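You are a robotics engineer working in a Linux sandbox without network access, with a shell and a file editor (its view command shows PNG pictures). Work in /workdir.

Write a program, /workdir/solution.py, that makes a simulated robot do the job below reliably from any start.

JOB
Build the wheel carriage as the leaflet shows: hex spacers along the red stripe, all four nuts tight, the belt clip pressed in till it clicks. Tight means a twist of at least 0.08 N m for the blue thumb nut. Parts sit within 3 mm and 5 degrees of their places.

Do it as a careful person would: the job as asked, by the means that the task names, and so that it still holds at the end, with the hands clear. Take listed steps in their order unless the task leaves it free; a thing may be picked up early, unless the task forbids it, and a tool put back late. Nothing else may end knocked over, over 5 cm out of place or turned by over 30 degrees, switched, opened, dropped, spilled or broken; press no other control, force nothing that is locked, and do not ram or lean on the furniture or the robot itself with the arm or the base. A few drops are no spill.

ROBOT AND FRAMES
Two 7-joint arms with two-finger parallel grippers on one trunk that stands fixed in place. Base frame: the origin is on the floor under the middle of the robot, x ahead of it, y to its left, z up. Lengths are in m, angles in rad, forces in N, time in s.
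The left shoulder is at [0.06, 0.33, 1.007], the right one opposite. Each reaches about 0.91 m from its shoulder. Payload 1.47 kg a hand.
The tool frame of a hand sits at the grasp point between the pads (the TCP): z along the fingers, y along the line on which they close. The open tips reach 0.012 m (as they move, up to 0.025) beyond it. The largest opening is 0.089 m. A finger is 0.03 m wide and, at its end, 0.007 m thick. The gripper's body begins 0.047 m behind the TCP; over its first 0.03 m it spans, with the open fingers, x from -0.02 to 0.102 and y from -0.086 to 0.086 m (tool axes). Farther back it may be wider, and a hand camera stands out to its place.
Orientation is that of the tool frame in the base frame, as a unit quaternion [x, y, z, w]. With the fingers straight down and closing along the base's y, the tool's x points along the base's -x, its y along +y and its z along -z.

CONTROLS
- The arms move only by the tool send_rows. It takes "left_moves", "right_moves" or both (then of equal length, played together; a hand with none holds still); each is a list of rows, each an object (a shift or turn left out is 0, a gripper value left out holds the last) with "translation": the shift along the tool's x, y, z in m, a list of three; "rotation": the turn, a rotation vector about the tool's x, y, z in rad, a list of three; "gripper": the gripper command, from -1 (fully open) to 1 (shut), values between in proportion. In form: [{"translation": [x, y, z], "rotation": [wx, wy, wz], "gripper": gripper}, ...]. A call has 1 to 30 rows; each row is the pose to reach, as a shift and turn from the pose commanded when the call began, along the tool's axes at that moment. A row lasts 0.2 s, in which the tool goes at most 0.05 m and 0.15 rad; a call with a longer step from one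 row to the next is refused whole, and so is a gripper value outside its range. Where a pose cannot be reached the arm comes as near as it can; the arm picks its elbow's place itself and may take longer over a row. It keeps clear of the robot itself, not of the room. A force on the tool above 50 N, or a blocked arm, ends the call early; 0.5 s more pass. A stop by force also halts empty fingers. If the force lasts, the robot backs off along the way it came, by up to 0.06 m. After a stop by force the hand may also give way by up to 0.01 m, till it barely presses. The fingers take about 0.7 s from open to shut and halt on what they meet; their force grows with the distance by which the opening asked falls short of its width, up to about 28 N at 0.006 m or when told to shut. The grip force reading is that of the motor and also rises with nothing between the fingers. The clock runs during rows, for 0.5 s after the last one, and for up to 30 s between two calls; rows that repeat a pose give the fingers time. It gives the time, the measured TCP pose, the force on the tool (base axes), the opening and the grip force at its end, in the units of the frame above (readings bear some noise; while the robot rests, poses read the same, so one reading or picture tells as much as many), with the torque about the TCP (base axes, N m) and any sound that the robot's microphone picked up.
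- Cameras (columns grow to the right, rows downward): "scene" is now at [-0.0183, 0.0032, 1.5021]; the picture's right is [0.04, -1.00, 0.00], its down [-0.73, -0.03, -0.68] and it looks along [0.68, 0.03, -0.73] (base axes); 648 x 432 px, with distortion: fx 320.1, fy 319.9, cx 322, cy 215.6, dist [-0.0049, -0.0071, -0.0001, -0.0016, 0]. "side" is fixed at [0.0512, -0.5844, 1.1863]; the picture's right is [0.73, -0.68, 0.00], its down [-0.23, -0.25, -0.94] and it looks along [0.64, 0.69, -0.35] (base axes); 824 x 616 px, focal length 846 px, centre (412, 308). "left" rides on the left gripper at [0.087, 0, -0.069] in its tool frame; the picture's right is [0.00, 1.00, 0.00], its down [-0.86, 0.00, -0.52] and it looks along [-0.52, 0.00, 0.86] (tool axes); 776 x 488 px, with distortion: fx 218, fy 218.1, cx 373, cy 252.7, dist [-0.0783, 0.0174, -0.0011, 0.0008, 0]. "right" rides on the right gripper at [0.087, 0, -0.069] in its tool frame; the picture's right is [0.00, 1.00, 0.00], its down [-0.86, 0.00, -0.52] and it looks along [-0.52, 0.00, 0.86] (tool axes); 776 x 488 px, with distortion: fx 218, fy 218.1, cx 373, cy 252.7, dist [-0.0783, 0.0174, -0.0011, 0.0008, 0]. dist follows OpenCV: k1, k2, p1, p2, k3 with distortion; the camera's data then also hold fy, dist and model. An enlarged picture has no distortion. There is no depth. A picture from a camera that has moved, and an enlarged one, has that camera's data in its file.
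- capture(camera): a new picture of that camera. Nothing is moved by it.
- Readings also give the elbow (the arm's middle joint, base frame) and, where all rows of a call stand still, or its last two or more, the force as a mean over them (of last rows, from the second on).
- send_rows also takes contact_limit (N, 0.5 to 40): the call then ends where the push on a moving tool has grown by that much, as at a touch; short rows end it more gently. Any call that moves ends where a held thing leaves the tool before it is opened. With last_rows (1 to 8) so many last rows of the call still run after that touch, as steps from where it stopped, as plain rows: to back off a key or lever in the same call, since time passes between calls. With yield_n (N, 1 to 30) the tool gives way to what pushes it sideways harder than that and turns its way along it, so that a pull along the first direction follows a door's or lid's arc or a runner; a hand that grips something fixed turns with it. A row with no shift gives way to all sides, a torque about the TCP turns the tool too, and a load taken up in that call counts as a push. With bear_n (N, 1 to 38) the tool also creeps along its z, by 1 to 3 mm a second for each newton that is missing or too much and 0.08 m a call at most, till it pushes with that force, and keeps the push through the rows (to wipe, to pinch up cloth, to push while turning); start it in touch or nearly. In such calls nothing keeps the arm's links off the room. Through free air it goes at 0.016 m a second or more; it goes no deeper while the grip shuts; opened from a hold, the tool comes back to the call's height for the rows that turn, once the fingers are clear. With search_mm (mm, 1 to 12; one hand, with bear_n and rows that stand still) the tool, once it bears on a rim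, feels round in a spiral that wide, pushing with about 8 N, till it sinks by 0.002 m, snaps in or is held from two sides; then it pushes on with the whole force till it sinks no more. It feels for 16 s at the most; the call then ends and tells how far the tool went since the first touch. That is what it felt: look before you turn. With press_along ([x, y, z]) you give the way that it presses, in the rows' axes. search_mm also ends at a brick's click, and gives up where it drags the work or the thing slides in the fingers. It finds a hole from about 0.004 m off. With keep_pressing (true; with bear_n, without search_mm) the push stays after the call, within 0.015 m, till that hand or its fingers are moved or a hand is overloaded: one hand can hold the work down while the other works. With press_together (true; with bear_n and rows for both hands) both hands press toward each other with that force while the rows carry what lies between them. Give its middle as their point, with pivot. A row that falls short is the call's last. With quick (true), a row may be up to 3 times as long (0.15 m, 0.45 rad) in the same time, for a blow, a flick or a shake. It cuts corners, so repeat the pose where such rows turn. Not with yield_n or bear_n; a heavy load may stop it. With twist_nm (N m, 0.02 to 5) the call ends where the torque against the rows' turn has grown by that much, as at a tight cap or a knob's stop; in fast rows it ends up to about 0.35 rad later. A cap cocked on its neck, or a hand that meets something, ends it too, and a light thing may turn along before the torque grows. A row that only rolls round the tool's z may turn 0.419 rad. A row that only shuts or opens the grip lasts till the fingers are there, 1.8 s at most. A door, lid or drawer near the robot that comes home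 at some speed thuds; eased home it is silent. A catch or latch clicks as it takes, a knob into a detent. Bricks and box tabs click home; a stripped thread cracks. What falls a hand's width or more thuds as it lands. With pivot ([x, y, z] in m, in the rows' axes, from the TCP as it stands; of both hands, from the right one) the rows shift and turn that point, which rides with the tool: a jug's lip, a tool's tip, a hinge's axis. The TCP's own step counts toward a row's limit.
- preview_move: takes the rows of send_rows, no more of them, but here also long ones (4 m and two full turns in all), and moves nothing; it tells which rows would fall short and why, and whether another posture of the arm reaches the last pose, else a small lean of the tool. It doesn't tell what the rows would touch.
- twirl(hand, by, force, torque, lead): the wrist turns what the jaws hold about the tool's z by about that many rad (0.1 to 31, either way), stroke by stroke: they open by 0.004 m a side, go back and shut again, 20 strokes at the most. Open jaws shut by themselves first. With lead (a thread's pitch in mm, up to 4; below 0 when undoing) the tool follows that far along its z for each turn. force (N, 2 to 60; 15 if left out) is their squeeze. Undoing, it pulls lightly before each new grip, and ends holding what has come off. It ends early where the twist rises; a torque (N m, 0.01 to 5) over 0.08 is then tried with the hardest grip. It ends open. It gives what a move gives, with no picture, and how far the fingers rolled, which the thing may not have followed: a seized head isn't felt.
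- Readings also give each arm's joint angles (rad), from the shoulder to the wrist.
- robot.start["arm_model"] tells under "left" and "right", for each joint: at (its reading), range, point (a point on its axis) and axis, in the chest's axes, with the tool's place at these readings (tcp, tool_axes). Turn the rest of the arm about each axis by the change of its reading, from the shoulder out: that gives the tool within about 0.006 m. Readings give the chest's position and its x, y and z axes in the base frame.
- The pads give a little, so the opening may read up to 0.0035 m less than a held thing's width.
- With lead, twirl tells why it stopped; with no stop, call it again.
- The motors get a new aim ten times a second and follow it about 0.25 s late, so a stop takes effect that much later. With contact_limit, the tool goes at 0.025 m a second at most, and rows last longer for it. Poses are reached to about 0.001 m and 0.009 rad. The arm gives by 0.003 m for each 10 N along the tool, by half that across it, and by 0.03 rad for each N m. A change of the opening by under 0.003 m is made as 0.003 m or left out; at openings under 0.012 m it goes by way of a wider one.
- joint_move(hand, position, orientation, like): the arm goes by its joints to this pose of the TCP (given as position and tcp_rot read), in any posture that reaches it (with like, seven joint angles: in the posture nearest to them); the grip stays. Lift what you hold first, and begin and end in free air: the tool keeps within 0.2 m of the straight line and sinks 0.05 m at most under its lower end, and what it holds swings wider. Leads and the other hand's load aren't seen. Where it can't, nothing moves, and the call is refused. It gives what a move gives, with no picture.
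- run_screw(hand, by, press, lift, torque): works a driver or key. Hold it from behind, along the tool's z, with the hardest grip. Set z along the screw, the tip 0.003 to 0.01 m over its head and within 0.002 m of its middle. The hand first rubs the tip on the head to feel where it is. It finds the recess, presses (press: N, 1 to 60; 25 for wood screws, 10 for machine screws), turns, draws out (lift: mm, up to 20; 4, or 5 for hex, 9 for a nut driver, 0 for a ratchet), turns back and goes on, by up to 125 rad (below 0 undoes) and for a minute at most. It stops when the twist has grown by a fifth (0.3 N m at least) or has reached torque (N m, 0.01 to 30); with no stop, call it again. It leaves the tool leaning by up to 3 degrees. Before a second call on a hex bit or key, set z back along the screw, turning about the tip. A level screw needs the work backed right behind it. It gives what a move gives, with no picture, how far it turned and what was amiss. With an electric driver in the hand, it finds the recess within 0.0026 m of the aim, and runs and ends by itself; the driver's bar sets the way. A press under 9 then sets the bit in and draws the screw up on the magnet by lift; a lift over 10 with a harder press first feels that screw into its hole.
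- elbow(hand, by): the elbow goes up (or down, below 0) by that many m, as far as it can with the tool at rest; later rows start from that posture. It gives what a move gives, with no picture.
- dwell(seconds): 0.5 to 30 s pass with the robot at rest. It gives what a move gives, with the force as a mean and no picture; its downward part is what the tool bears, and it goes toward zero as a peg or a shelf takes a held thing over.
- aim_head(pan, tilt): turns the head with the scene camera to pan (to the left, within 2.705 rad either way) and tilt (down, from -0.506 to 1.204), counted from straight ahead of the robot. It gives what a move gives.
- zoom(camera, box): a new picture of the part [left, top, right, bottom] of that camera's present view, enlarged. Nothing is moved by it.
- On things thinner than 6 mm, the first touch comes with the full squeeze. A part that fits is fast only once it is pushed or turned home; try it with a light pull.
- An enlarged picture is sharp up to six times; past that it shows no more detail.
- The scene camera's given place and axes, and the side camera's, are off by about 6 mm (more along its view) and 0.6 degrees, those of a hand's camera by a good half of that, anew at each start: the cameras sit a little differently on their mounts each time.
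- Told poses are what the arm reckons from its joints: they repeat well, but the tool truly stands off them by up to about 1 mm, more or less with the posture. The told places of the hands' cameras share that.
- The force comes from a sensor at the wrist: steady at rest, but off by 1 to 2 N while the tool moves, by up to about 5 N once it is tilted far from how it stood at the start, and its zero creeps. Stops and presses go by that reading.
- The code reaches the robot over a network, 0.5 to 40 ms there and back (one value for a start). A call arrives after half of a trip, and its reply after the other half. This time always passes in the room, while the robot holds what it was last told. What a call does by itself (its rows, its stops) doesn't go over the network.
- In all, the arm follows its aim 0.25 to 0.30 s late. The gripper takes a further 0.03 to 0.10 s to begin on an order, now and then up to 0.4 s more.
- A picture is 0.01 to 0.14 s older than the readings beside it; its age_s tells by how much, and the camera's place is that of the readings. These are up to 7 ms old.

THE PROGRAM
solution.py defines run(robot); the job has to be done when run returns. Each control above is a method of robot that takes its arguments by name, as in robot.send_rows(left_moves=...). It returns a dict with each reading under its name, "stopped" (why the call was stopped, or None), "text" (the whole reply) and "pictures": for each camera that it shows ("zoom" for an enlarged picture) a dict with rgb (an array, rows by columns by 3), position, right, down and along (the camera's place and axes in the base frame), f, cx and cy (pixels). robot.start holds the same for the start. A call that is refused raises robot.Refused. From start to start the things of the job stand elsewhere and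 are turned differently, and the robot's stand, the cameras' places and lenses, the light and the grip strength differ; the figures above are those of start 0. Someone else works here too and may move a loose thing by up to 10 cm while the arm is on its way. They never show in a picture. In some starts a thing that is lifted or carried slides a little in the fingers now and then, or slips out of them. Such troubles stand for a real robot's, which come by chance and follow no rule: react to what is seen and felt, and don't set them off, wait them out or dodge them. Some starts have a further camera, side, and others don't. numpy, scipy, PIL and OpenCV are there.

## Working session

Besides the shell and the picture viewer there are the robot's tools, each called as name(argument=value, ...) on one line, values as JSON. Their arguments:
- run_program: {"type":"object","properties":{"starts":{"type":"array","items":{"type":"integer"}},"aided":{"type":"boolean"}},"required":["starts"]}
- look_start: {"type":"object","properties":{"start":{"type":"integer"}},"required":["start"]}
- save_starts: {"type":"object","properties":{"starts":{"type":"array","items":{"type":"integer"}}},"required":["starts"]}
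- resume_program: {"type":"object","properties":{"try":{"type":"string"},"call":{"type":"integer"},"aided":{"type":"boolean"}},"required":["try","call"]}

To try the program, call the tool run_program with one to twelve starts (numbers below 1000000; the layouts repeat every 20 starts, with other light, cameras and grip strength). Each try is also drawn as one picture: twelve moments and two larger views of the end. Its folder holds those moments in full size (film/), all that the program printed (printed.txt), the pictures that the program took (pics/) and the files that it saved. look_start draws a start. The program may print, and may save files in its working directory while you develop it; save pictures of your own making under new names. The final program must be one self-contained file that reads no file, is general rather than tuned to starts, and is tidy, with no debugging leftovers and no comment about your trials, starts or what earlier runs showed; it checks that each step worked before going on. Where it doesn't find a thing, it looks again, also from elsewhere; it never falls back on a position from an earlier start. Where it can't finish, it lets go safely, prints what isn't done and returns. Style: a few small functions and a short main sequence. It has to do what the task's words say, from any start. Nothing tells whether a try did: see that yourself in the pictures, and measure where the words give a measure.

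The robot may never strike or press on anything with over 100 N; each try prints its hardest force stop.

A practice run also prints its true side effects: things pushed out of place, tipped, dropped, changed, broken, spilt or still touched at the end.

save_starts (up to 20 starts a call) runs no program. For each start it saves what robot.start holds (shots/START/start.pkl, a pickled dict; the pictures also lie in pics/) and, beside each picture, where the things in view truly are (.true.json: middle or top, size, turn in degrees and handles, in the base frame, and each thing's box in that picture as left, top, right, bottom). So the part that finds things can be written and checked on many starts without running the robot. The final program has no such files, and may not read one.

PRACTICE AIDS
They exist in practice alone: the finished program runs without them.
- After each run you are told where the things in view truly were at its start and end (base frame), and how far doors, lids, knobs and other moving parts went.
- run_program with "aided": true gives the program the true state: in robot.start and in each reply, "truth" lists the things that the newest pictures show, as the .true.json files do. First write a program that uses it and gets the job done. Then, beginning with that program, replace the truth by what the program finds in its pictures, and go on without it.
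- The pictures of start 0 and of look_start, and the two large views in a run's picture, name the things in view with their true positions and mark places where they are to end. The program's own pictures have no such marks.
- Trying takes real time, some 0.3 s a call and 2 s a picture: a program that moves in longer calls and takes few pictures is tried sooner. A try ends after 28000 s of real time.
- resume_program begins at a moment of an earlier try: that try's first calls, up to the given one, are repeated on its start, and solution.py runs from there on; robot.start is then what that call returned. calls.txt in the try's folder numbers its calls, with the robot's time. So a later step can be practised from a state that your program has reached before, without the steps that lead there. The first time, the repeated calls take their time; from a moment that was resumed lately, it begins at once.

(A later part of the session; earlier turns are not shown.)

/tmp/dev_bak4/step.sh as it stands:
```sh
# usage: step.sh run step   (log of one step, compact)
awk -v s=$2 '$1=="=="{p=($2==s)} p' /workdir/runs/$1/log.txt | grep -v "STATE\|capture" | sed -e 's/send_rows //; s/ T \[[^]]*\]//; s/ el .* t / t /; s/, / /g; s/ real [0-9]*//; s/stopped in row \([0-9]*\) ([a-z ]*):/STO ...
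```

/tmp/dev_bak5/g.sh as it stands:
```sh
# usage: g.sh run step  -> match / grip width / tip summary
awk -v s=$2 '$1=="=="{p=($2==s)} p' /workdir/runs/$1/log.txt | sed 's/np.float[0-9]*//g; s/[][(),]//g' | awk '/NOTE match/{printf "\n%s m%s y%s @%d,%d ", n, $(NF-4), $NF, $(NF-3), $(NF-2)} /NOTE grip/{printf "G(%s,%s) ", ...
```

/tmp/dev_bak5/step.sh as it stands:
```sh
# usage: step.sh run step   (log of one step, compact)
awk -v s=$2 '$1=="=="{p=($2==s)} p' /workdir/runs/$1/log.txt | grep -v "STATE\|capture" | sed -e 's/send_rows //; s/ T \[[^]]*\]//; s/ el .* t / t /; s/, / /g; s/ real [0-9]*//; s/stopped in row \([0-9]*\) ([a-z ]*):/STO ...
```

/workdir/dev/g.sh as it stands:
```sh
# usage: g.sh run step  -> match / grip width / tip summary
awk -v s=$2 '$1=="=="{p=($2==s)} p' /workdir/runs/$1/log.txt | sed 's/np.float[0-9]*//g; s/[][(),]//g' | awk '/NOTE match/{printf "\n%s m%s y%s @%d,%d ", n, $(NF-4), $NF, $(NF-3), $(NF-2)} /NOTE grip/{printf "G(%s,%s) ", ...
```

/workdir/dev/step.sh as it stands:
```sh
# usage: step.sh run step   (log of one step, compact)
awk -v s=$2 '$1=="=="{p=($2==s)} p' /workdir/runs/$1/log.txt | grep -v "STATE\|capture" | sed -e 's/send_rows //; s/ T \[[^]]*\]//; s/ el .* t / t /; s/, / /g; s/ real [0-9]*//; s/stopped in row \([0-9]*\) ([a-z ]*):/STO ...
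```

```bash
cd /workdir; ls runs | tail -9; grep -n "^== \|SETBACK" runs/028_start21/log.txt | cut -c1-110; echo; grep -n "^== \|SETBACK" runs/028_start26/log.txt | cut -c1-130 | tail -12
```

```text
027_start20
028_start21
028_start22
028_start23
028_start24
028_start25
028_start26
028_start27
028_start28
1:== 0 get_ready 
43:== 1 bring_base 
60:== 2 put_on ('hex',)
93:== 3 put_on ('hex',)
128:== 4 put_on ('round',)
161:== 5 put_on ('round',)
177:  NOTE SETBACK fitting a round spacer the round shifted in the grip
253:  NOTE SETBACK fitting a round spacer the round shifted in the grip
341:  NOTE SETBACK fitting a round spacer the round shifted in the grip
446:== 6 put_on ('wheel',)
480:  NOTE SETBACK fitting a wheel the wheel is not in its place
546:  NOTE SETBACK fitting a wheel the wheel is not in its place
558:== 7 put_on ('wheel',)
591:  NOTE SETBACK fitting a wheel the wheel is not in its place
712:  NOTE SETBACK fitting a wheel the arm did not get to its place
731:  NOTE SETBACK fitting a wheel the grip missed the base
750:  NOTE SETBACK fitting a wheel the grip missed the base
769:  NOTE SETBACK fitting a wheel the grip missed the base
788:  NOTE SETBACK fitting a wheel the grip missed the base
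807:  NOTE SETBACK fitting a wheel the grip missed the base
826:  NOTE SETBACK fitting a wheel the grip missed the base

292:== 9 put_on ('wheel',)
325:== 10 put_on ('hex',)
363:== 11 put_on ('hex',)
401:== 12 put_on ('round',)
415:  NOTE SETBACK fitting a round spacer the grip missed the round
471:  NOTE SETBACK fitting a round spacer the fingers met something beside the round on its side
538:  NOTE SETBACK fitting a round spacer the grip missed the round on its side
605:  NOTE SETBACK fitting a round spacer the fingers met something beside the round on its side
672:  NOTE SETBACK fitting a round spacer the grip missed the round on its side
732:  NOTE SETBACK fitting a round spacer the fingers met something beside the round on its side
790:  NOTE SETBACK fitting a round spacer the fingers met something beside the round on its side
855:  NOTE SETBACK fitting a round spacer the fingers met something beside the round on its side
```

```bash
cd /workdir; for r in 22 23 24 25 27 28; do echo "-- $r"; grep -B3 "SETBACK.*did not get" runs/028_start$r/log.txt | grep -v " fit \|zoom" | sed 's/ T \[[^]]*\]//; s/ real [0-9]*//' | cut -c1-260; done
```

```text
-- 22
  NOTE end plate [2.26, 1.26, 0.69, 0.21]
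317 send_rows left 1  p [627.4, -4.5, 814.4] e [0.9, 0.5, 0.0] F [-0.8, -1.2, 0.3] w 26.0 0.1 el [0.3, 0.25, 1.16] q7 -2.398 t 554.8  
318 send_rows left 7  p [630.3, -1.8, 846.1] e [0.9, 0.5, 0.0] F [-0.7, -1.3, 0.0] w 26.0 0.0 el [0.3, 0.25, 1.17] q7 -2.414 t 556.8  
  NOTE SETBACK fitting the top plate the arm did not get to its place
-- 23
  NOTE end hex [0.74, 1.5, -0.01, -1.24]
255 send_rows left 1  p [653.3, -32.8, 802.4] e [-2.3, 0.5, -0.2] F [-0.1, 0.3, -0.2] w 19.2 0.1 el [0.32, 0.22, 1.11] q7 -2.464 t 429.5  
256 send_rows left 8  p [657.2, -30.1, 845.5] e [-1.1, -0.1, 0.3] F [-0.1, 0.4, -0.2] w 19.2 0.1 el [0.31, 0.22, 1.12] q7 -2.461 t 431.6  
  NOTE SETBACK fitting a hex spacer the arm did not get to its place
-- 24
  NOTE end wheel [-0.99, 5.87, -0.35, -0.99]
156 send_rows right 1  p [675.8, 48.3, 791.5] e [-12.5, -0.3, 0.0] F [0.2, -1.1, 0.4] w 29.6 0.1 el [0.32, -0.19, 1.04] q7 -2.234 t 282.2  
157 send_rows right 10  p [674.9, 48.4, 830.3] e [-11.1, -0.5, 0.0] F [-0.1, -0.6, 0.2] w 29.6 0.1 el [0.31, -0.17, 1.03] q7 -2.318 t 284.3  {'right hand out of reach, approached as far as the arm can': 'row 6 (row 6: the arm is stretched; short by 0.009 m and
  NOTE SETBACK fitting a wheel the arm did not get to its place
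--
  NOTE end hex [-1.54, -0.3, -0.4, -0.81]
242 send_rows left 1  p [673.2, 46.5, 802.0] e [-1.9, -0.1, -0.3] F [-0.2, -0.9, 0.2] w 19.2 0.2 el [0.32, 0.27, 1.14] q7 -2.539 t 435.3  
243 send_rows left 8  p [674.2, 50.6, 846.0] e [-1.5, -0.1, 0.2] F [-0.2, -0.6, 0.5] w 19.2 0.0 el [0.31, 0.27, 1.15] q7 -2.546 t 437.4  
  NOTE SETBACK fitting a hex spacer the arm did not get to its place
--
  NOTE end round [-3.21, -0.62, -0.21, -1.29]
290 send_rows left 1  p [629.5, 44.5, 801.8] e [-1.5, 0.2, -0.6] F [-0.5, -0.9, 0.3] w 18.8 0.1 el [0.3, 0.28, 1.17] q7 -2.478 t 537.1  
291 send_rows left 8  p [630.5, 48.8, 845.6] e [-0.5, 0.2, -0.1] F [-0.7, -0.9, 0.0] w 18.8 0.1 el [0.29, 0.28, 1.19] q7 -2.482 t 539.2  
  NOTE SETBACK fitting a round spacer the arm did not get to its place
-- 25
  NOTE end hex [1.88, 2.39, -0.42, -1.69]
228 send_rows left 1  p [649.9, 20.7, 802.1] e [-2.3, 0.3, -0.4] F [0.1, 0.0, -0.1] w 19.1 0.1 el [0.31, 0.26, 1.15] q7 -2.487 t 387.1  
229 send_rows left 8  p [651.7, 24.5, 846.9] e [-0.9, 0.3, -0.5] F [0.1, -0.1, -0.2] w 19.1 0.0 el [0.31, 0.26, 1.16] q7 -2.482 t 389.3  
  NOTE SETBACK fitting a hex spacer the arm did not get to its place
-- 27
-- 28
  NOTE end clip [-8.44, 4.99, -0.22, 0.43]
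606 send_rows right 1  p [612.2, 9.5, 826.6] e [-15.9, -7.8, -0.8] F [0.4, 0.2, 0.7] w 31.1 0.0 el [0.28, -0.24, 1.19] q7 -2.028 t 1218.7  
607 send_rows right 6  p [612.1, 13.5, 846.7] e [-15.9, -7.7, -0.2] F [0.3, 0.0, -0.3] w 31.1 0.1 el [0.27, -0.24, 1.2] q7 -2.037 t 1220.5  
  NOTE SETBACK pressing the clip in the arm did not get to its place
```

```bash
cd /workdir; for r in 21 22 23 24 25 26 27 28; do echo "-- $r"; awk '$1=="=="{s=$2} /NOTE (caught|end)/{if($2=="caught"){c=1; printf "%s %s", s, $0; sub(/x/,"x")} else if(c){print " ->" $0; c=0}}' runs/028_start$r/log.txt | sed 's/  NOTE //g' | cut -c1-200; done
```

```text
-- 21
6 caught wheel [0.42, 0.43, 2.04, -0.04]6 caught wheel [-3.11, 2.06, 1.53, -1.19] ->end wheel [-5.39, 4.67, 0.94, -0.27]
7 caught wheel [0.15, 0.12, 2.14, 0.12]7 caught wheel [-0.73, 4.82, 1.64, -0.91]7 caught wheel [-1.14, 8.47, 1.23, -0.91] ->end wheel [-2.59, 5.67, -0.66, -0.11]
-- 22
14 caught plate [0.11, -0.54, 14.98, 0.21] ->end plate [2.26, 1.26, 0.69, 0.21]
-- 23
10 caught hex [0.69, -0.45, 10.99, 0.31] ->end hex [5.44, 3.5, -0.2, 0.2]
11 caught hex [0.42, -0.39, 11.19, 0.14] ->end hex [0.74, 1.5, -0.01, -1.24]
-- 24
3 caught hex [0.05, -0.26, 30.63, 0.11] ->end hex [3.7, 1.95, -0.37, -0.7]
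6 caught wheel [0.71, 1.56, 34.95, 0.04] ->end wheel [-0.99, 5.87, -0.35, -0.99]
10 caught hex [0.71, 0.3, 10.9, -0.13] ->end hex [-1.54, -0.3, -0.4, -0.81]
11 caught hex [-0.51, -0.58, 10.74, 0.26] ->end hex [-2.05, -1.34, -0.66, 1.3]
12 caught round [0.05, -0.05, 22.99, -0.03] ->end round [-3.21, -0.62, -0.21, -1.29]
14 caught plate [0.45, -0.02, 1.63, -0.17] ->end plate [3.72, 7.25, -0.85, -1.07]
21 caught clip [0.66, 0.46, 1.83, 0.15] ->end clip [-2.1, 0.7, -0.17, 0.51]
-- 25
10 caught hex [-0.21, -0.45, 10.68, -0.32] ->end hex [1.88, 2.39, -0.42, -1.69]
-- 26
10 caught hex [0.39, 0.45, 11.05, 0.06] ->end hex [0.69, 0.11, -0.25, 0.52]
-- 27
10 caught hex [0.34, -0.53, 23.76, 0.37] ->end hex [1.0, 0.67, -0.04, 0.37]
11 caught hex [0.12, -0.35, 11.13, -0.12] ->end hex [-1.39, 1.24, -0.57, -0.23]
21 caught clip [0.31, -0.58, 3.15, -0.19] ->end clip [-3.57, 2.87, 0.15, -0.77]
-- 28
3 caught hex [0.36, 0.03, 31.37, 0.02] ->end hex [-0.64, 0.38, -0.13, 0.02]
8 caught wheel [0.39, 0.25, 33.52, -0.13] ->end wheel [3.09, 2.16, -0.38, -0.13]
11 caught hex [0.24, 0.14, 11.7, -0.06] ->end hex [0.85, 1.44, -0.0, -0.06]
21 caught clip [0.24, 0.32, 3.07, -0.01] ->end clip [-8.44, 4.99, -0.22, 0.43]
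```

```bash
cd /workdir; sh dev/g.sh 028_start21 5;  sh dev/step.sh 028_start21 5 150 | grep -v "zoom\| fit " | head -70
```

```text
G(-0.25,-0.0) w11.7@-14/0 !!w18.7@-5/0 w25.5@-5/0 w88.9@-5/0 
141 m0.64 y135.0 @647,19 G(0.79,10.5) w12.5@45/0 w19.2@8/0 
154 m0.9 y15.0 @722,178 G(0.14,-0.0) w12.5@7/0 !!w19.2@1/0 w26.5@1/0 w88.9@-5/0 
179 m0.39 y45.0 @654,30 
183 m0.6 y157.5 @649,-44 G(-0.39,10.5) w13.5@-22/0 w20.8@-171/0 
198 m0.9 y15.0 @649,198 G(0.4,-0.0) w12.0@23/0 !!w19.2@16/0 w26.5@16/0 w88.9@-5/0 
223 m0.44 y30.0 @656,-49 
227 m0.37 y45.0 @654,29 G(-0.42,-10.5) w12.0@-23/0 w18.7@-104/0 G(0.08,-0.0) w11.2@4/0 w18.5@0/0 
== 5 put_on ('round',)
112 left 11  p [653.6 148.1 962.2] e [-0.1 -14.7 0.3] F [-0.3 0.0 -0.2] w 88.9 0.1 t 189.8  
115 left 8  p [618.1 128.8 847.9] e [-13.9 -0.0 -0.1] F [-0.2 0.1 -0.2] w 22.1 0.1 t 192.4  
  NOTE grip round (np.float64(-0.25) np.float64(-0.0) np.float64(-0.0))
118 left 4  p [617.8 127.8 848.7] e [-14.4 -0.0 -0.1] F [-0.2 -0.1 -0.6] w 22.1 0.1 t 193.9  
119 left 23 {'cl': 3} p [617.2 128.7 774.7] e [-14.4 -0.0 -0.1] F [0.1 -0.1 -0.3] w 22.1 0.0 t 199.1  
120 left 1  p [617.2 128.6 774.9] e [-14.4 0.2 0.3] F [0.1 -0.3 0.3] w 11.7 27.6 t 200.1  
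  NOTE SETBACK fitting a round spacer the round shifted in the grip
124 left 11  p [617.0 129.0 847.4] e [-14.4 0.2 0.3] F [0.1 0.0 -0.3] w 11.7 28.2 t 203.0  
125 left 18  p [724.4 218.7 849.9] e [-5.6 0.0 0.2] F [0.3 0.0 -0.3] w 11.7 27.6 t 207.2  
126 left 24 {'cl': 3} p [724.6 218.7 775.0] e [-5.6 0.0 0.2] F [0.4 0.2 0.1] w 11.7 27.7 t 212.2 STOP22 F
127 left 1  p [724.5 218.7 774.9] e [-5.6 0.0 0.2] F [0.2 0.1 -0.2] w 18.7 0.0 t 213.2  
128 left 11  p [725.1 218.1 848.3] e [-5.6 0.0 0.2] F [-0.5 -0.1 -0.4] w 18.7 0.0 t 215.9  
129 left 1  p [725.1 218.1 848.3] e [-5.6 0.0 0.2] F [-0.3 -0.2 -0.5] w 25.5 0.1 t 216.9  
130 right 1  p [573.4 -261.0 961.5] e [-5.6 -0.1 0.1] F [-0.4 0.2 0.0] w 88.9 0.0 t 217.6  
131 left 14  p [627.8 -12.3 848.0] e [-0.7 0.0 0.2] F [-0.2 0.0 -0.4] w 88.4 0.1 t 221.0  
  NOTE seated round None
134 left 11  p [652.7 148.5 962.0] e [0.1 -14.6 0.1] F [-0.3 -0.2 -0.2] w 88.4 0.1 t 224.2  
136 left 11  p [673.4 -12.8 848.4] e [0.2 -0.2 -0.5] F [0.1 0.1 -0.4] w 88.4 0.0 t 227.0  
138 left 8  p [653.0 26.8 847.9] e [-21.7 0.0 0.1] F [0.4 -0.1 -0.5] w 22.4 0.1 t 230.3  
140 left 8  p [633.0 127.0 847.8] e [-21.7 0.0 0.1] F [0.1 -0.1 -0.3] w 22.4 0.1 t 232.5  
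  NOTE match ('round on its side' np.float32(0.64)) [647.85 19.93 756.29 135.0]
  NOTE grip round on its side (np.float64(0.79) np.float64(-0.0) 10.5)
143 left 17  p [655.8 27.4 848.1] e [44.9 -0.3 0.0] F [-0.2 -0.3 -0.3] w 22.4 0.1 t 237.1  
144 left 21 {'cl': 3} p [655.0 27.3 782.3] e [44.9 -0.3 0.0] F [0.1 -0.1 0.0] w 22.4 0.0 t 241.9  
145 left 1  p [655.0 27.3 782.4] e [45.4 -0.3 0.0] F [0.2 0.1 0.0] w 12.5 27.6 t 242.9  
146 left 11  p [655.3 27.4 848.1] e [45.4 0.1 0.1] F [0.1 -0.2 -0.3] w 12.5 27.9 t 245.7  
147 left 22  p [732.1 179.3 849.8] e [8.5 -0.3 -0.1] F [-0.1 -0.2 -0.5] w 12.5 28.1 t 250.6  
148 left 24 {'cl': 3} p [731.6 180.1 774.4] e [8.5 -0.3 -0.1] F [0.0 -0.2 0.0] w 12.5 27.6 t 255.6 STOP22 F
149 left 1  p [731.6 180.1 774.3] e [8.5 -0.3 -0.1] F [0.0 -0.2 -0.3] w 19.2 0.1 t 256.6  
150 left 11  p [731.3 180.4 848.4] e [8.5 -0.3 -0.1] F [0.3 0.1 -0.5] w 19.2 0.0 t 259.3  
151 left 7  p [721.2 177.5 849.0] e [-7.0 -0.1 -0.1] F [0.2 -0.1 -0.6] w 22.4 0.1 t 261.3  
153 left 8  p [700.8 78.0 848.3] e [-7.0 -0.1 -0.1] F [0.0 0.0 -0.2] w 22.4 0.0 t 263.5  
  NOTE match ('round' np.float32(0.9)) [722.21 178.68 748.29 15.0]
  NOTE grip round (np.float64(0.14) np.float64(-0.0) np.float64(-0.0))
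156 left 8  p [722.5 178.9 848.0] e [7.7 0.2 0.2] F [-0.5 0.1 -0.4] w 22.4 0.1 t 266.3  
157 left 23 {'cl': 3} p [722.2 178.6 775.1] e [7.7 0.2 0.2] F [-0.4 0.2 -0.2] w 22.4 0.0 t 271.5  
158 left 1  p [722.2 178.7 775.2] e [7.7 -0.4 0.2] F [0.0 0.2 0.3] w 12.5 27.8 t 272.7  
  NOTE SETBACK fitting a round spacer the round shifted in the grip
162 left 11  p [722.8 178.6 848.1] e [7.7 0.1 0.2] F [-0.3 0.0 -0.6] w 12.5 28.2 t 275.6  
163 left 5  p [720.6 178.2 850.2] e [1.5 -0.5 0.2] F [-0.4 -0.1 -0.4] w 12.5 27.5 t 277.2  
164 left 24 {'cl': 3} p [721.9 177.8 775.2] e [1.1 -0.5 0.2] F [-0.2 0.0 0.5] w 12.0 28.1 t 282.2 STOP22 F
165 left 1  p [721.9 177.8 775.1] e [1.0 -0.5 0.2] F [-0.2 0.0 0.1] w 19.2 0.0 t 283.1  
166 left 11  p [721.6 178.3 848.4] e [1.0 -0.5 0.2] F [-0.2 0.2 -0.4] w 19.2 0.1 t 285.9  
167 left 1  p [721.6 178.4 848.3] e [1.0 -0.6 0.2] F [-0.2 0.3 -0.3] w 26.5 0.1 t 286.9  
168 right 1  p [573.4 -261.0 961.5] e [-5.6 -0.1 0.1] F [-0.3 -0.4 0.1] w 88.9 0.0 t 287.6  
169 left 12  p [628.1 -13.6 849.4] e [0.3 0.0 -0.1] F [-0.2 0.4 -0.5] w 88.9 0.1 t 290.6  
  NOTE seated round None
172 left 11  p [653.6 148.6 961.4] e [0.0 -14.8 0.0] F [-0.3 -0.1 -0.2] w 88.9 0.0 t 293.8  
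174 left 11  p [673.4 -11.9 848.2] e [0.1 0.0 -0.1] F [-0.5 0.4 -0.4] w 88.9 0.0 t 296.6  
176 left 8  p [656.5 27.6 848.8] e [-21.4 -0.2 0.2] F [-0.2 0.1 -0.3] w 21.6 0.1 t 299.9  
178 left 8  p [636.3 128.0 848.1] e [-21.3 -0.1 0.1] F [0.0 0.0 -0.2] w 21.6 0.0 t 302.1  
  NOTE match ('round on its side' np.float32(0.39)) [654.82 30.34 756.29 45.0]
180 left 11  p [660.6 -52.0 848.8] e [-26.9 -1.1 0.0] F [0.4 0.1 -0.7] w 21.6 0.0 t 305.4  
182 left 8  p [641.1 47.5 848.4] e [-26.9 -1.0 0.1] F [0.0 0.2 0.2] w 21.6 0.2 t 307.6  
  NOTE match ('round on its side' np.float32(0.6)) [649.82 -44.16 756.29 157.5]
  NOTE grip round on its side (np.float64(-0.39) np.float64(-0.0) 10.5)
185 left 7  p [659.8 -47.5 848.5] e [-22.3 0.1 -0.2] F [0.3 0.1 -0.6] w 21.6 0.1 t 310.2  
186 left 21 {'cl': 3} p [659.7 -48.3 782.6] e [-22.6 -0.0 -0.1] F [-0.1 -0.1 -0.1] w 21.6 0.0 t 315.1  
187 left 1  p [659.7 -48.3 782.6] e [-22.6 -0.0 -0.1] F [-0.2 -0.1 -0.3] w 13.5 28.2 t 316.0  
188 left 11  p [659.5 -48.5 848.5] e [-22.6 -0.0 -0.1] F [0.0 0.2 -0.3] w 13.5 28.3 t 318.8  
189 left 25  p [648.3 73.9 849.0] e [82.8 -0.2 -0.2] F [0.1 -0.2 -0.7] w 13.5 28.2 t 324.3  
190 left 25  p [636.2 197.1 849.6] e [-171.5 0.1 0.1] F [0.0 0.1 -0.5] w 13.5 28.4 t 329.9  
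191 left 24 {'cl': 3} p [636.1 196.5 774.6] e [-171.2 0.1 -0.1] F [-0.3 0.0 0.0] w 13.5 27.9 t 334.8 STOP21 F
192 left 1  p [636.1 196.4 774.5] e [-171.2 -0.3 -0.1] F [0.2 0.2 -0.4] w 20.8 0.2 t 335.7  
193 left 11  p [635.8 196.6 848.0] e [-171.2 -0.3 -0.1] F [-0.4 0.0 -0.4] w 20.8 0.1 t 338.5  
194 left 23  p [641.4 197.4 848.8] e [91.0 -0.6 -0.1] F [0.2 -0.6 -0.4] w 20.8 0.1 t 343.6  
195 left 23  p [647.9 197.8 848.1] e [-6.7 -0.3 -0.1] F [0.0 -0.5 0.0] w 20.8 0.0 t 348.8  
197 left 8  p [626.9 97.9 848.1] e [-6.7 -0.2 -0.1] F [0.1 0.0 -0.5] w 20.8 0.0 t 351.0  
  NOTE match ('round' np.float32(0.9)) [649.21 198.68 748.29 15.0]
```

```bash
cd /workdir; grep -h -B2 "search_mm" runs/028_start2[3458]/log.txt | grep -v "NOTE\|^--" | sed -e "s/'press_along': \[[^]]*\]//; s/ el \[[^]]*\]//; s/ real [0-9]*//; s/send_rows //; s/q7 [-0-9.]* //; s/stopped in row \([0-9]*\) ([a-z ]*):/STOP\1/" | cut -c1-420 | head -36
```

```text
223 left 15 {'contact_limit': 4} p [651.3, 26.0, 813.0] e [0.9, 0.1, 0.2] F [0.0, 0.5, 0.0] T [-0.07, 0.03, -0.02] w 12.0 27.5 t 366.3 STOP10 the force on the tool changed by as much as  
224 left 3 {'bear_n': 4, 'search_mm': 3, } p [655.9, 30.0, 801.8] e [0.8, -0.2, 0.1] F [-0.2, 0.4, 0.0] T [-0.08, 0.02, -0.02] w 12.0 28.1 t 373.2 STOP3 it sank and bears again, or is held from two  {'the left tool went since the first touch': [0.0043, 0.0041, -0.0114]}
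253 left 15 {'contact_limit': 4} p [654.0, -34.4, 813.8] e [-0.9, 0.1, -0.0] F [-0.1, 0.3, -0.2] T [-0.05, -0.01, -0.02] w 12.0 28.6 t 409.6 STOP10 the force on the tool changed by as much as  
254 left 3 {'bear_n': 4, 'search_mm': 3, } p [654.5, -32.4, 802.6] e [-2.3, 0.5, -0.2] F [-3.5, -0.4, 5.3] T [-0.08, 0.11, -0.01] w 12.0 27.6 t 427.7  {'the left tool went since the first touch': [0.0003, 0.0019, -0.0001]}
88 left 22 {'contact_limit': 4} p [662.6, -22.5, 812.8] e [0.0, 0.3, 0.0] F [0.0, -0.1, 0.5] T [0.02, 0.0, 0.01] w 12.0 27.7 t 142.4 STOP10 the force on the tool changed by as much as  
89 left 3 {'bear_n': 4, 'search_mm': 3, } p [666.3, -20.4, 781.8] e [-0.8, 0.5, 0.2] F [-2.7, 2.1, 5.5] T [0.05, 0.05, 0.01] w 12.0 28.5 t 162.3  {'the left tool went since the first touch': [0.0037, 0.0022, -0.0004]}
154 right 19 {'contact_limit': 4} p [677.6, 44.0, 827.0] e [-11.5, -0.5, -0.1] F [0.3, -0.9, 0.1] T [0.08, -0.01, 0.01] w 22.4 28.0 t 259.7 STOP7 the force on the tool changed by as much as  
155 right 3 {'bear_n': 4, 'search_mm': 3, } p [676.0, 48.3, 791.7] e [-12.5, -0.2, -0.1] F [-1.6, -1.3, 4.2] T [0.14, 0.06, 0.01] w 22.4 28.2 t 280.4  {'right hand out of reach, approached as far as the arm can': 'row 3 (row 3: the arm is stretched; short by 0.0 m and 0.0 rad)', 'the right tool went since the first touch': [-0.001, 0.0045, -0.0002]}
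240 left 15 {'contact_limit': 4} p [675.8, 47.3, 813.4] e [-1.3, 0.0, 0.0] F [-0.9, -0.9, 0.2] T [0.15, -0.06, 0.01] w 12.0 28.1 t 415.8 STOP10 the force on the tool changed by as much as  
241 left 3 {'bear_n': 4, 'search_mm': 3, } p [673.5, 46.8, 802.1] e [-1.9, -0.1, -0.2] F [-0.2, -3.6, 3.6] T [0.06, -0.05, 0.01] w 12.0 27.9 t 433.9  {'the left tool went since the first touch': [-0.0024, -0.0003, -0.0002]}
268 left 15 {'contact_limit': 4} p [673.6, -18.1, 813.5] e [1.6, 0.1, 0.2] F [-0.2, -0.8, 0.3] T [0.13, -0.04, 0.01] w 12.0 27.7 t 469.8 STOP10 the force on the tool changed by as much as  
269 left 3 {'bear_n': 4, 'search_mm': 3, } p [672.0, -18.6, 802.1] e [2.6, 0.0, -0.3] F [1.9, -2.5, 3.1] T [0.11, -0.14, 0.01] w 12.0 28.0 t 487.9  {'the left tool went since the first touch': [-0.0021, -0.0004, -0.0002]}
288 left 15 {'contact_limit': 4} p [633.1, 45.3, 825.1] e [-0.2, 0.3, -0.1] F [-0.3, -0.8, 0.2] T [0.13, -0.05, 0.01] w 12.0 28.2 t 515.8 STOP5 the force on the tool changed by as much as w 
289 left 3 {'bear_n': 4, 'search_mm': 3, } p [629.8, 45.0, 801.9] e [-1.5, 0.2, -0.7] F [-0.1, -4.4, 3.6] T [0.09, -0.1, 0.01] w 12.0 27.7 t 535.3  {'the left tool went since the first touch': [-0.0036, -0.0004, 0.0]}
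335 left 11 {'contact_limit': 4} p [651.1, 11.5, 819.2] e [-4.5, -11.3, -0.0] F [-0.7, -1.2, 0.1] T [0.2, -0.11, 0.05] w 18.4 27.7 t 609.6 STOP9 the force on the tool changed by as much as w 
336 left 3 {'bear_n': 4, 'search_mm': 3, } p [654.7, 18.6, 816.7] e [-5.4, -10.7, 0.2] F [-5.2, 0.1, 6.0] T [0.12, 0.05, 0.01] w 18.4 28.1 t 619.0  {'the left tool went since the first touch': [0.0037, 0.0073, -0.0025]}
608 right 7 {'contact_limit': 4} p [652.9, 21.3, 829.9] e [-9.1, -11.4, 0.1] F [0.2, -0.5, 1.4] T [0.08, 0.03, 0.04] w 23.9 27.9 t 1221.6 STOP7 the force on the tool changed by as much as  
609 right 3 {'bear_n': 4, 'search_mm': 3, } p [650.0, 21.5, 827.9] e [-8.8, -11.6, 0.2] F [1.6, 0.8, 5.3] T [0.12, 0.03, 0.04] w 23.9 27.9 t 1238.9  {'the right tool went since the first touch': [-0.0035, 0.0, 0.0]}
226 left 14 {'contact_limit': 4} p [648.1, 17.8, 813.3] e [-0.9, -0.1, 0.1] F [0.4, -0.2, 0.0] T [0.04, 0.08, -0.01] w 12.1 28.2 t 367.6 STOP9 the force on the tool changed by as much as w 
227 left 3 {'bear_n': 4, 'search_mm': 3, } p [650.4, 20.9, 802.2] e [-2.3, 0.3, -0.5] F [-2.0, -2.2, 3.8] T [0.01, 0.04, -0.01] w 12.1 28.2 t 385.8  {'the left tool went since the first touch': [0.0018, 0.0031, -0.0003]}
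89 left 23 {'contact_limit': 4} p [642.3, -26.5, 813.5] e [-0.5, -0.1, 0.3] F [-0.4, 0.0, 0.7] T [0.0, -0.05, 0.01] w 11.9 28.0 t 155.0 STOP11 the force on the tool changed by as much as  
90 left 3 {'bear_n': 4, 'search_mm': 3, } p [641.3, -26.1, 782.0] e [-0.5, -0.1, 0.2] F [-0.8, 0.2, 0.6] T [-0.02, -0.12, 0.01] w 11.9 27.8 t 160.8 STOP3 it sank and bears again, or is held from two  {'the left tool went since the first touch': [-0.0011, 0.0004, -0.0315]}
186 right 19 {'contact_limit': 4} p [605.4, 38.8, 824.8] e [-1.9, 0.1, 0.2] F [0.2, 0.2, -0.2] T [-0.01, 0.05, -0.01] w 23.4 28.1 t 319.4 STOP6 the force on the tool changed by as much as  
187 right 3 {'bear_n': 4, 'search_mm': 3, } p [608.1, 40.6, 790.9] e [-1.9, 0.1, 0.5] F [-0.8, 3.1, 3.2] T [0.01, 0.1, -0.01] w 23.4 27.7 t 339.8  {'the right tool went since the first touch': [0.0024, 0.0017, 0.0]}
256 left 15 {'contact_limit': 4} p [628.1, -31.3, 814.3] e [-15.3, 0.1, -0.7] F [-0.6, -0.6, 0.7] T [0.09, -0.07, 0.01] w 11.9 28.4 t 447.1 STOP9 the force on the tool changed by as much as w 
257 left 3 {'bear_n': 4, 'search_mm': 3, } p [628.7, -30.1, 802.6] e [-15.3, 0.2, -0.5] F [-0.4, -0.6, 0.1] T [0.0, -0.08, 0.02] w 11.9 27.9 t 451.3 STOP3 it sank and bears again, or is held from two  {'the left tool went since the first touch': [0.0004, 0.0014, -0.0114]}
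604 right 7 {'contact_limit': 4} p [620.9, 4.8, 830.1] e [-16.4, -8.0, -0.2] F [0.2, 0.1, 0.4] T [-0.02, 0.05, -0.02] w 24.1 28.3 t 1205.9 STOP6 the force on the tool changed by as much as  
605 right 3 {'bear_n': 4, 'search_mm': 3, } p [612.4, 9.7, 826.8] e [-15.9, -7.8, -0.6] F [-1.3, -5.3, 6.1] T [-0.11, 0.12, 0.01] w 24.1 27.9 t 1217.3  {'the right tool went since the first touch': [-0.0086, 0.0047, -0.0032]}
```

```bash
cd /workdir; cat dev/lm.py; sed -n '161,177p' runs/028_start21/log.txt | grep -v STATE | cut -c1-120; python3 dev/lm.py 028_start21 3 0.55 116 117 121 139 141 159
```

```text
import sys,pickle,cv2,numpy as np
def grid(ims,cols):
    h=max(i.shape[0] for i in ims); w=max(i.shape[1] for i in ims)
    rows=(len(ims)+cols-1)//cols
    out=np.zeros((rows*h,cols*w,3),np.uint8)
    for k,i in enumerate(ims):
        r,c=divmod(k,cols); out[r*h:r*h+i.shape[0],c*w:c*w+i.shape[1]]=i
    return out
def put(ims,cols,name='dev/m.png'): cv2.imwrite(name,grid(ims,cols)[...,::-1])
def load(run): return pickle.load(open(f'runs/{run}/log.pkl','rb'))
import json,glob
def pic(run,n):
    calls=[int(l.split()[0]) for l in open(f'runs/{run}/log.txt') if l.split()[1:2] in (['zoom'],['capture']) and 'REFUSED' not in l]
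    fs=sorted([f for f in glob.glob(f'runs/{run}/pics/*.json') if not f.split('/')[-1].startswith('000_')],key=lambda f:int(f.split('/')[-1].split('_')[0]))
    f=fs[len(fs)-len(calls)+calls.index(n)]
    p={k:(np.array(v) if isinstance(v,list) else v) for k,v in json.load(open(f)).items()}
    p['rgb']=np.ascontiguousarray(cv2.imread(f.replace('.json','.png'))[...,::-1]); return p
def show(run,ns,cols=2,scale=1.0):
    ims=[]
    for n in ns:
        im=cv2.resize(pic(run,n)['rgb'],None,fx=scale,fy=scale,interpolation=cv2.INTER_AREA); cv2.putText(im,str(n),(5,20),0,0.6,(255,255,0),2); ims.append(im)
    put(ims,cols)
if __name__=='__main__': show(sys.argv[1],list(map(int,sys.argv[4:])),int(sys.argv[2]),float(sys.argv[3]))
== 5 put_on ('round',)
112 send_rows left 11  p [653.6, 148.1, 962.2] e [-0.1, -14.7, 0.3] F [-0.3, 0.0, -0.2] T [-0.01, -0.05, 0.01] w 88.9 0.
113 zoom left 
114 zoom left 
    fit round [617.72, 128.13, 748.29, 0.0] share 0.79
115 send_rows left 8  p [618.1, 128.8, 847.9] e [-13.9, -0.0, -0.1] F [-0.2, 0.1, -0.2] T [-0.03, -0.03, 0.01] w 22.1 0.
116 zoom left 
    fit round [617.8, 128.12, 748.29, 0.0] share 0.90
117 zoom left 
  NOTE grip round (np.float64(-0.25), np.float64(-0.0), np.float64(-0.0))
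118 send_rows left 4  p [617.8, 127.8, 848.7] e [-14.4, -0.0, -0.1] F [-0.2, -0.1, -0.6] T [0.01, -0.03, 0.01] w 22.1 0.
119 send_rows left 23 {'contact_limit': 3} p [617.2, 128.7, 774.7] e [-14.4, -0.0, -0.1] F [0.1, -0.1, -0.3] T [0.0, 0.0
120 send_rows left 1  p [617.2, 128.6, 774.9] e [-14.4, 0.2, 0.3] F [0.1, -0.3, 0.3] T [0.01, 0.04, 0.0] w 11.7 27.6 el 
121 zoom left 
    fit round [618.16, 128.48, 748.29, 0.0] share 0.57
  NOTE SETBACK fitting a round spacer the round shifted in the grip
```

```bash
cd /workdir; python3 dev/lm.py 028_start21 3 0.55 116 121 159 137 139 141; cp dev/m.png dev/m1.png; sed -n '401,471p' runs/028_start26/log.txt | grep -v STATE | sed -e 's/send_rows //; s/ T \[[^]]*\]//; s/ el .* t / t /; s/, / /g; s/ real [0-9]*//' | awk '/ fit /{if($NF>b){b=$NF;l=$0};n=1;next} {if(n){print l;n=0;b=0} print}' | cut -c1-150
```

```text
== 12 put_on ('round',)
251 left 13  p [660.4 174.8 971.4] e [-0.4 -14.9 0.0] F [0.1 -0.1 1.0] w 88.8 0.1 t 429.9  
252 zoom left 
253 zoom left 
    fit round [630.7 200.82 748.64 0.0] share 0.94
254 left 9  p [630.7 201.2 849.1] e [-7.0 -0.1 -0.1] F [0.1 -0.1 0.9] w 21.6 0.0 t 432.7  
255 zoom left 
    fit round [630.35 200.58 748.64 0.0] share 0.94
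256 zoom left 
  NOTE grip round (np.float64(-0.12) np.float64(-0.0) np.float64(-0.0))
257 left 4  p [631.1 199.9 849.0] e [-7.0 -0.1 -0.1] F [0.2 0.1 0.9] w 21.6 0.2 t 434.2  
258 left 23 {'contact_limit': 3} p [630.4 200.8 774.2] e [-7.5 -0.0 -0.1] F [-0.2 0.1 0.8] w 21.6 0.1 t 439.4  
259 left 1  p [630.4 200.8 774.3] e [-7.5 -0.0 -0.1] F [-0.2 0.3 0.8] w 0.0 22.8 t 440.4  
  NOTE SETBACK fitting a round spacer the grip missed the round
260 capture left 
261 capture scene 
262 left 1  p [630.4 200.8 774.2] e [-7.5 -0.0 -0.1] F [-0.2 0.1 0.9] w 8.0 0.1 t 441.4  
263 left 11  p [630.2 200.3 848.7] e [-7.5 -0.0 -0.1] F [-0.1 0.1 0.9] w 8.0 0.0 t 444.1  
264 right 1  p [579.9 -234.8 970.9] e [-5.6 -0.1 -0.1] F [-0.3 -0.5 -0.9] w 88.4 0.0 t 444.9  
265 left 11  p [635.9 13.6 847.9] e [2.6 -0.1 0.3] F [0.0 0.0 0.8] w 88.8 0.2 t 447.6  
266 zoom left 
    fit posts [635.51 13.37 748.5 2.75] share 0.74
267 zoom left 
    fit round [611.68 41.49 776.64 2.75] share 0.26
  NOTE seated round None
268 left 12  p [660.0 175.1 971.5] e [0.4 -14.7 -0.0] F [-0.3 0.1 0.8] w 88.8 0.1 t 450.9  
269 zoom left 
270 left 12  p [680.2 13.5 848.0] e [0.0 -0.3 0.0] F [-0.2 0.0 0.7] w 88.8 0.1 t 453.9  
271 zoom left 
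    fit wheel [615.13 45.54 756.64 22.5] share 0.50
272 left 8  p [670.8 -24.5 849.1] e [-24.4 0.1 -0.2] F [-0.1 0.3 0.8] w 21.6 0.0 t 457.2  
273 zoom left 
    fit round [659.62 -20.63 756.64 7.5] share 0.19
274 left 8  p [651.2 75.9 849.4] e [-24.8 0.1 -0.1] F [0.0 0.0 0.8] w 21.6 0.1 t 459.4  
275 zoom left 
    fit round [660.67 -27.24 756.64 7.5] share 0.33
  NOTE match ('round on its side' np.float32(0.59)) [667.51 -24.63 756.64 0.0]
276 zoom left 
  NOTE grip round on its side (np.float64(-0.0) np.float64(-0.0) 10.5)
277 left 8  p [677.9 -25.5 848.9] e [0.2 0.1 0.0] F [-0.1 0.1 0.6] w 21.6 0.0 t 462.1  
278 left 21 {'contact_limit': 3} p [678.9 -24.5 800.8] e [0.2 0.1 0.0] F [-0.1 -0.2 1.6] w 21.6 0.1 t 465.6 stopped in row 14 (left hand): the force o
  NOTE SETBACK fitting a round spacer the fingers met something beside the round on its side
```

View /workdir/dev/m1.png

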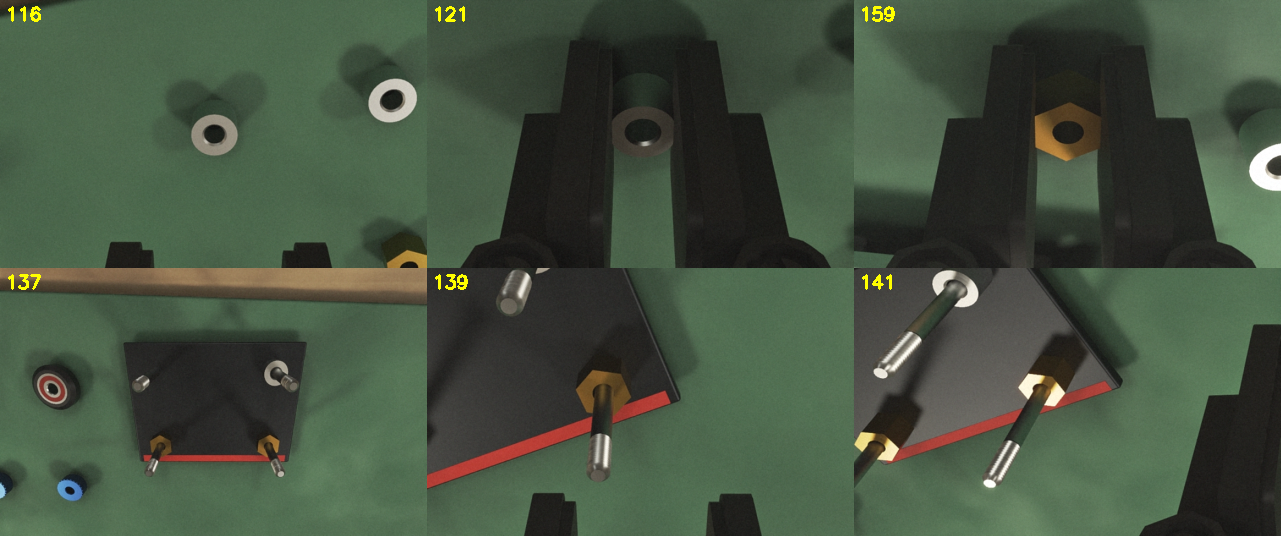

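```bash
cd /workdir; sed -n '700,731p' runs/028_start21/log.txt | grep -v "STATE\|zoom\|capture" | sed -e 's/send_rows //; s/ T \[[^]]*\]//; s/ el .* t / t /; s/, / /g; s/ real [0-9]*//' | cut -c1-150 | tail -16; echo; echo SLIPS; for f in runs/0{1,2}*/log.txt; do grep -B1 "SETBACK.*slipped" $f | grep -v "SETBACK\|^--" | sed -e 's/send_rows //; s/ F \[.* w / w /; s/ el .* t / t /; s/ real [0-9]*//' | cut -c1-130 | sed "s|^|$(echo $f | cut -d/ -f2) |"; done; echo SLIDES; grep -c "SETBACK.*slid" runs/0{1,2}*/log.txt | grep -v ":0"; echo MISSED;  grep "SETBACK.*\(missed\|gone\)" runs/02[1-48]*/log.txt | cut -c1-120 | uniq -c
```

```text
409 right 1  p [642.6 -40.1 790.7] e [-2.5 -0.2 -0.1] F [0.0 0.2 0.2] w 29.1 0.0 t 836.7  
410 right 10  p [641.1 -36.2 846.4] e [-3.0 -0.2 -0.1] F [-0.2 0.3 0.0] w 29.1 0.0 t 839.3  
  NOTE SETBACK fitting a wheel the arm did not get to its place
413 left 1  p [573.9 238.0 961.5] e [5.3 -0.2 0.2] F [-0.5 -0.6 0.1] w 88.9 0.0 t 840.1  
414 right 1  p [641.0 -36.2 846.3] e [-3.0 -0.2 -0.1] F [-0.4 0.3 0.2] w 36.4 0.0 t 841.1  
415 right 5  p [627.0 -11.7 848.4] e [-2.5 -0.1 -0.1] F [0.1 0.6 0.3] w 88.9 0.1 t 842.6  
    fit posts [627.32 -11.23 748.8 -3.58] share 0.24
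    fit posts [635.48 -10.73 747.28 -10.75] share 0.34
417 right 15  p [575.3 -261.8 962.2] e [-5.6 0.2 0.2] F [0.0 0.0 0.1] w 88.9 0.1 t 846.5  
418 left 8  p [653.5 148.1 961.6] e [-0.0 -14.9 0.1] F [-0.2 -0.5 0.3] w 88.9 0.0 t 848.6  
421 left 11  p [619.9 6.5 858.9] e [-24.5 -0.0 -0.1] F [-0.3 -0.4 0.4] w 88.9 0.0 t 852.0  
    fit posts [638.45 -2.91 748.46 -25.2] share 0.73
    fit posts [638.45 -2.91 748.46 -25.19] share 0.73
423 left 14 {'contact_limit': 3} p [620.4 5.8 819.0] e [-24.5 0.0 0.0] F [-0.5 0.1 0.6] w 88.9 0.1 t 855.6  
424 left 1  p [620.3 5.5 819.2] e [-24.4 -0.4 -0.0] F [-0.2 -0.6 0.1] w 0.0 16.3 t 857.3  
  NOTE SETBACK fitting a wheel the grip missed the base

SLIPS
019_start3 124 left 13  p [612.5, 75.3, 848.4] e [-0.5, 0.0, 0.3] w 0.0 22.3 t 180.9 stopped in row 6 (left hand): the held thing left the to
019_start5 296 left 10  p [585.6, 13.7, 850.2] e [-2.4, -0.2, -0.2] w 0.0 23.2 t 438.5  
019_start6 86 left 11  p [658.6, 9.7, 848.8] e [0.9, 0.3, 0.1] w 0.0 22.2 t 129.0 stopped in row 7 (left hand): the held thing left the tool;
019_start6 121 left 6  p [618.7, 63.7, 849.7] e [0.5, -0.1, 0.1] w 0.0 22.7 t 173.5 stopped in row 3 (left hand): the held thing left the too
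024_start17 200 right 28  p [624.2, -137.6, 848.0] e [-32.9, -0.1, -0.1] w 0.0 19.8 t 326.9 stopped in row 15 (right hand): the held thing lef
025_start17 307 left 30  p [730.8, 165.1, 849.6] e [-98.4, 0.3, 0.4] w 0.0 22.4 t 527.8 stopped in row 28 (left hand): the held thing left the
026_start17 353 left 24 {'contact_limit': 3} p [732.4, 162.6, 819.8] e [-98.0, -0.3, 0.3] w 0.0 22.4 t 759.0 stopped in row 10 (left hand): th
026_start17 779 left 30  p [731.6, 164.9, 848.4] e [-179.8, 0.2, 0.1] w 0.0 22.6 t 1686.9 stopped in row 13 (left hand): the held thing left t
026_start18 469 left 22  p [712.1, 172.4, 844.8] e [104.4, 36.1, -7.0] w 0.0 22.8 t 982.2 stopped in row 8 (left hand): the held thing left th
026_start20 403 right 18  p [747.9, -184.5, 849.1] e [6.3, 0.2, -0.3] w 0.0 22.3 t 929.0 stopped in row 18 (right hand): the held thing left t
028_start27 201 right 11  p [609.4, -242.6, 846.3] e [-86.6, -0.3, -0.0] w 0.0 22.6 t 329.3 stopped in row 9 (right hand): the held thing left
028_start27 244 left 11  p [687.3, 197.0, 831.9] e [-3.8, 0.3, -0.4] w 0.0 22.9 t 397.4 stopped in row 7 (left hand): the held thing left the 
SLIDES
runs/019_start3/log.txt:1
runs/019_start4/log.txt:1
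runs/019_start5/log.txt:1
runs/021_start16/log.txt:3
runs/024_start18/log.txt:1
MISSED
      4 runs/021_start14/log.txt:  NOTE SETBACK put_on the grip missed the nut upside down
      1 runs/021_start15/log.txt:  NOTE SETBACK put_on the grip missed the hex
      3 runs/021_start15/log.txt:  NOTE SETBACK put_plate_on the grip missed the plate askew
      1 runs/024_start17/log.txt:  NOTE SETBACK put_plate_on the base has gone
      6 runs/028_start21/log.txt:  NOTE SETBACK fitting a wheel the grip missed the base
      1 runs/028_start26/log.txt:  NOTE SETBACK fitting a round spacer the grip missed the round
      2 runs/028_start26/log.txt:  NOTE SETBACK fitting a round spacer the grip missed the round on its side
      1 runs/028_start28/log.txt:  NOTE SETBACK fitting the top plate the grip missed the plate askew
```

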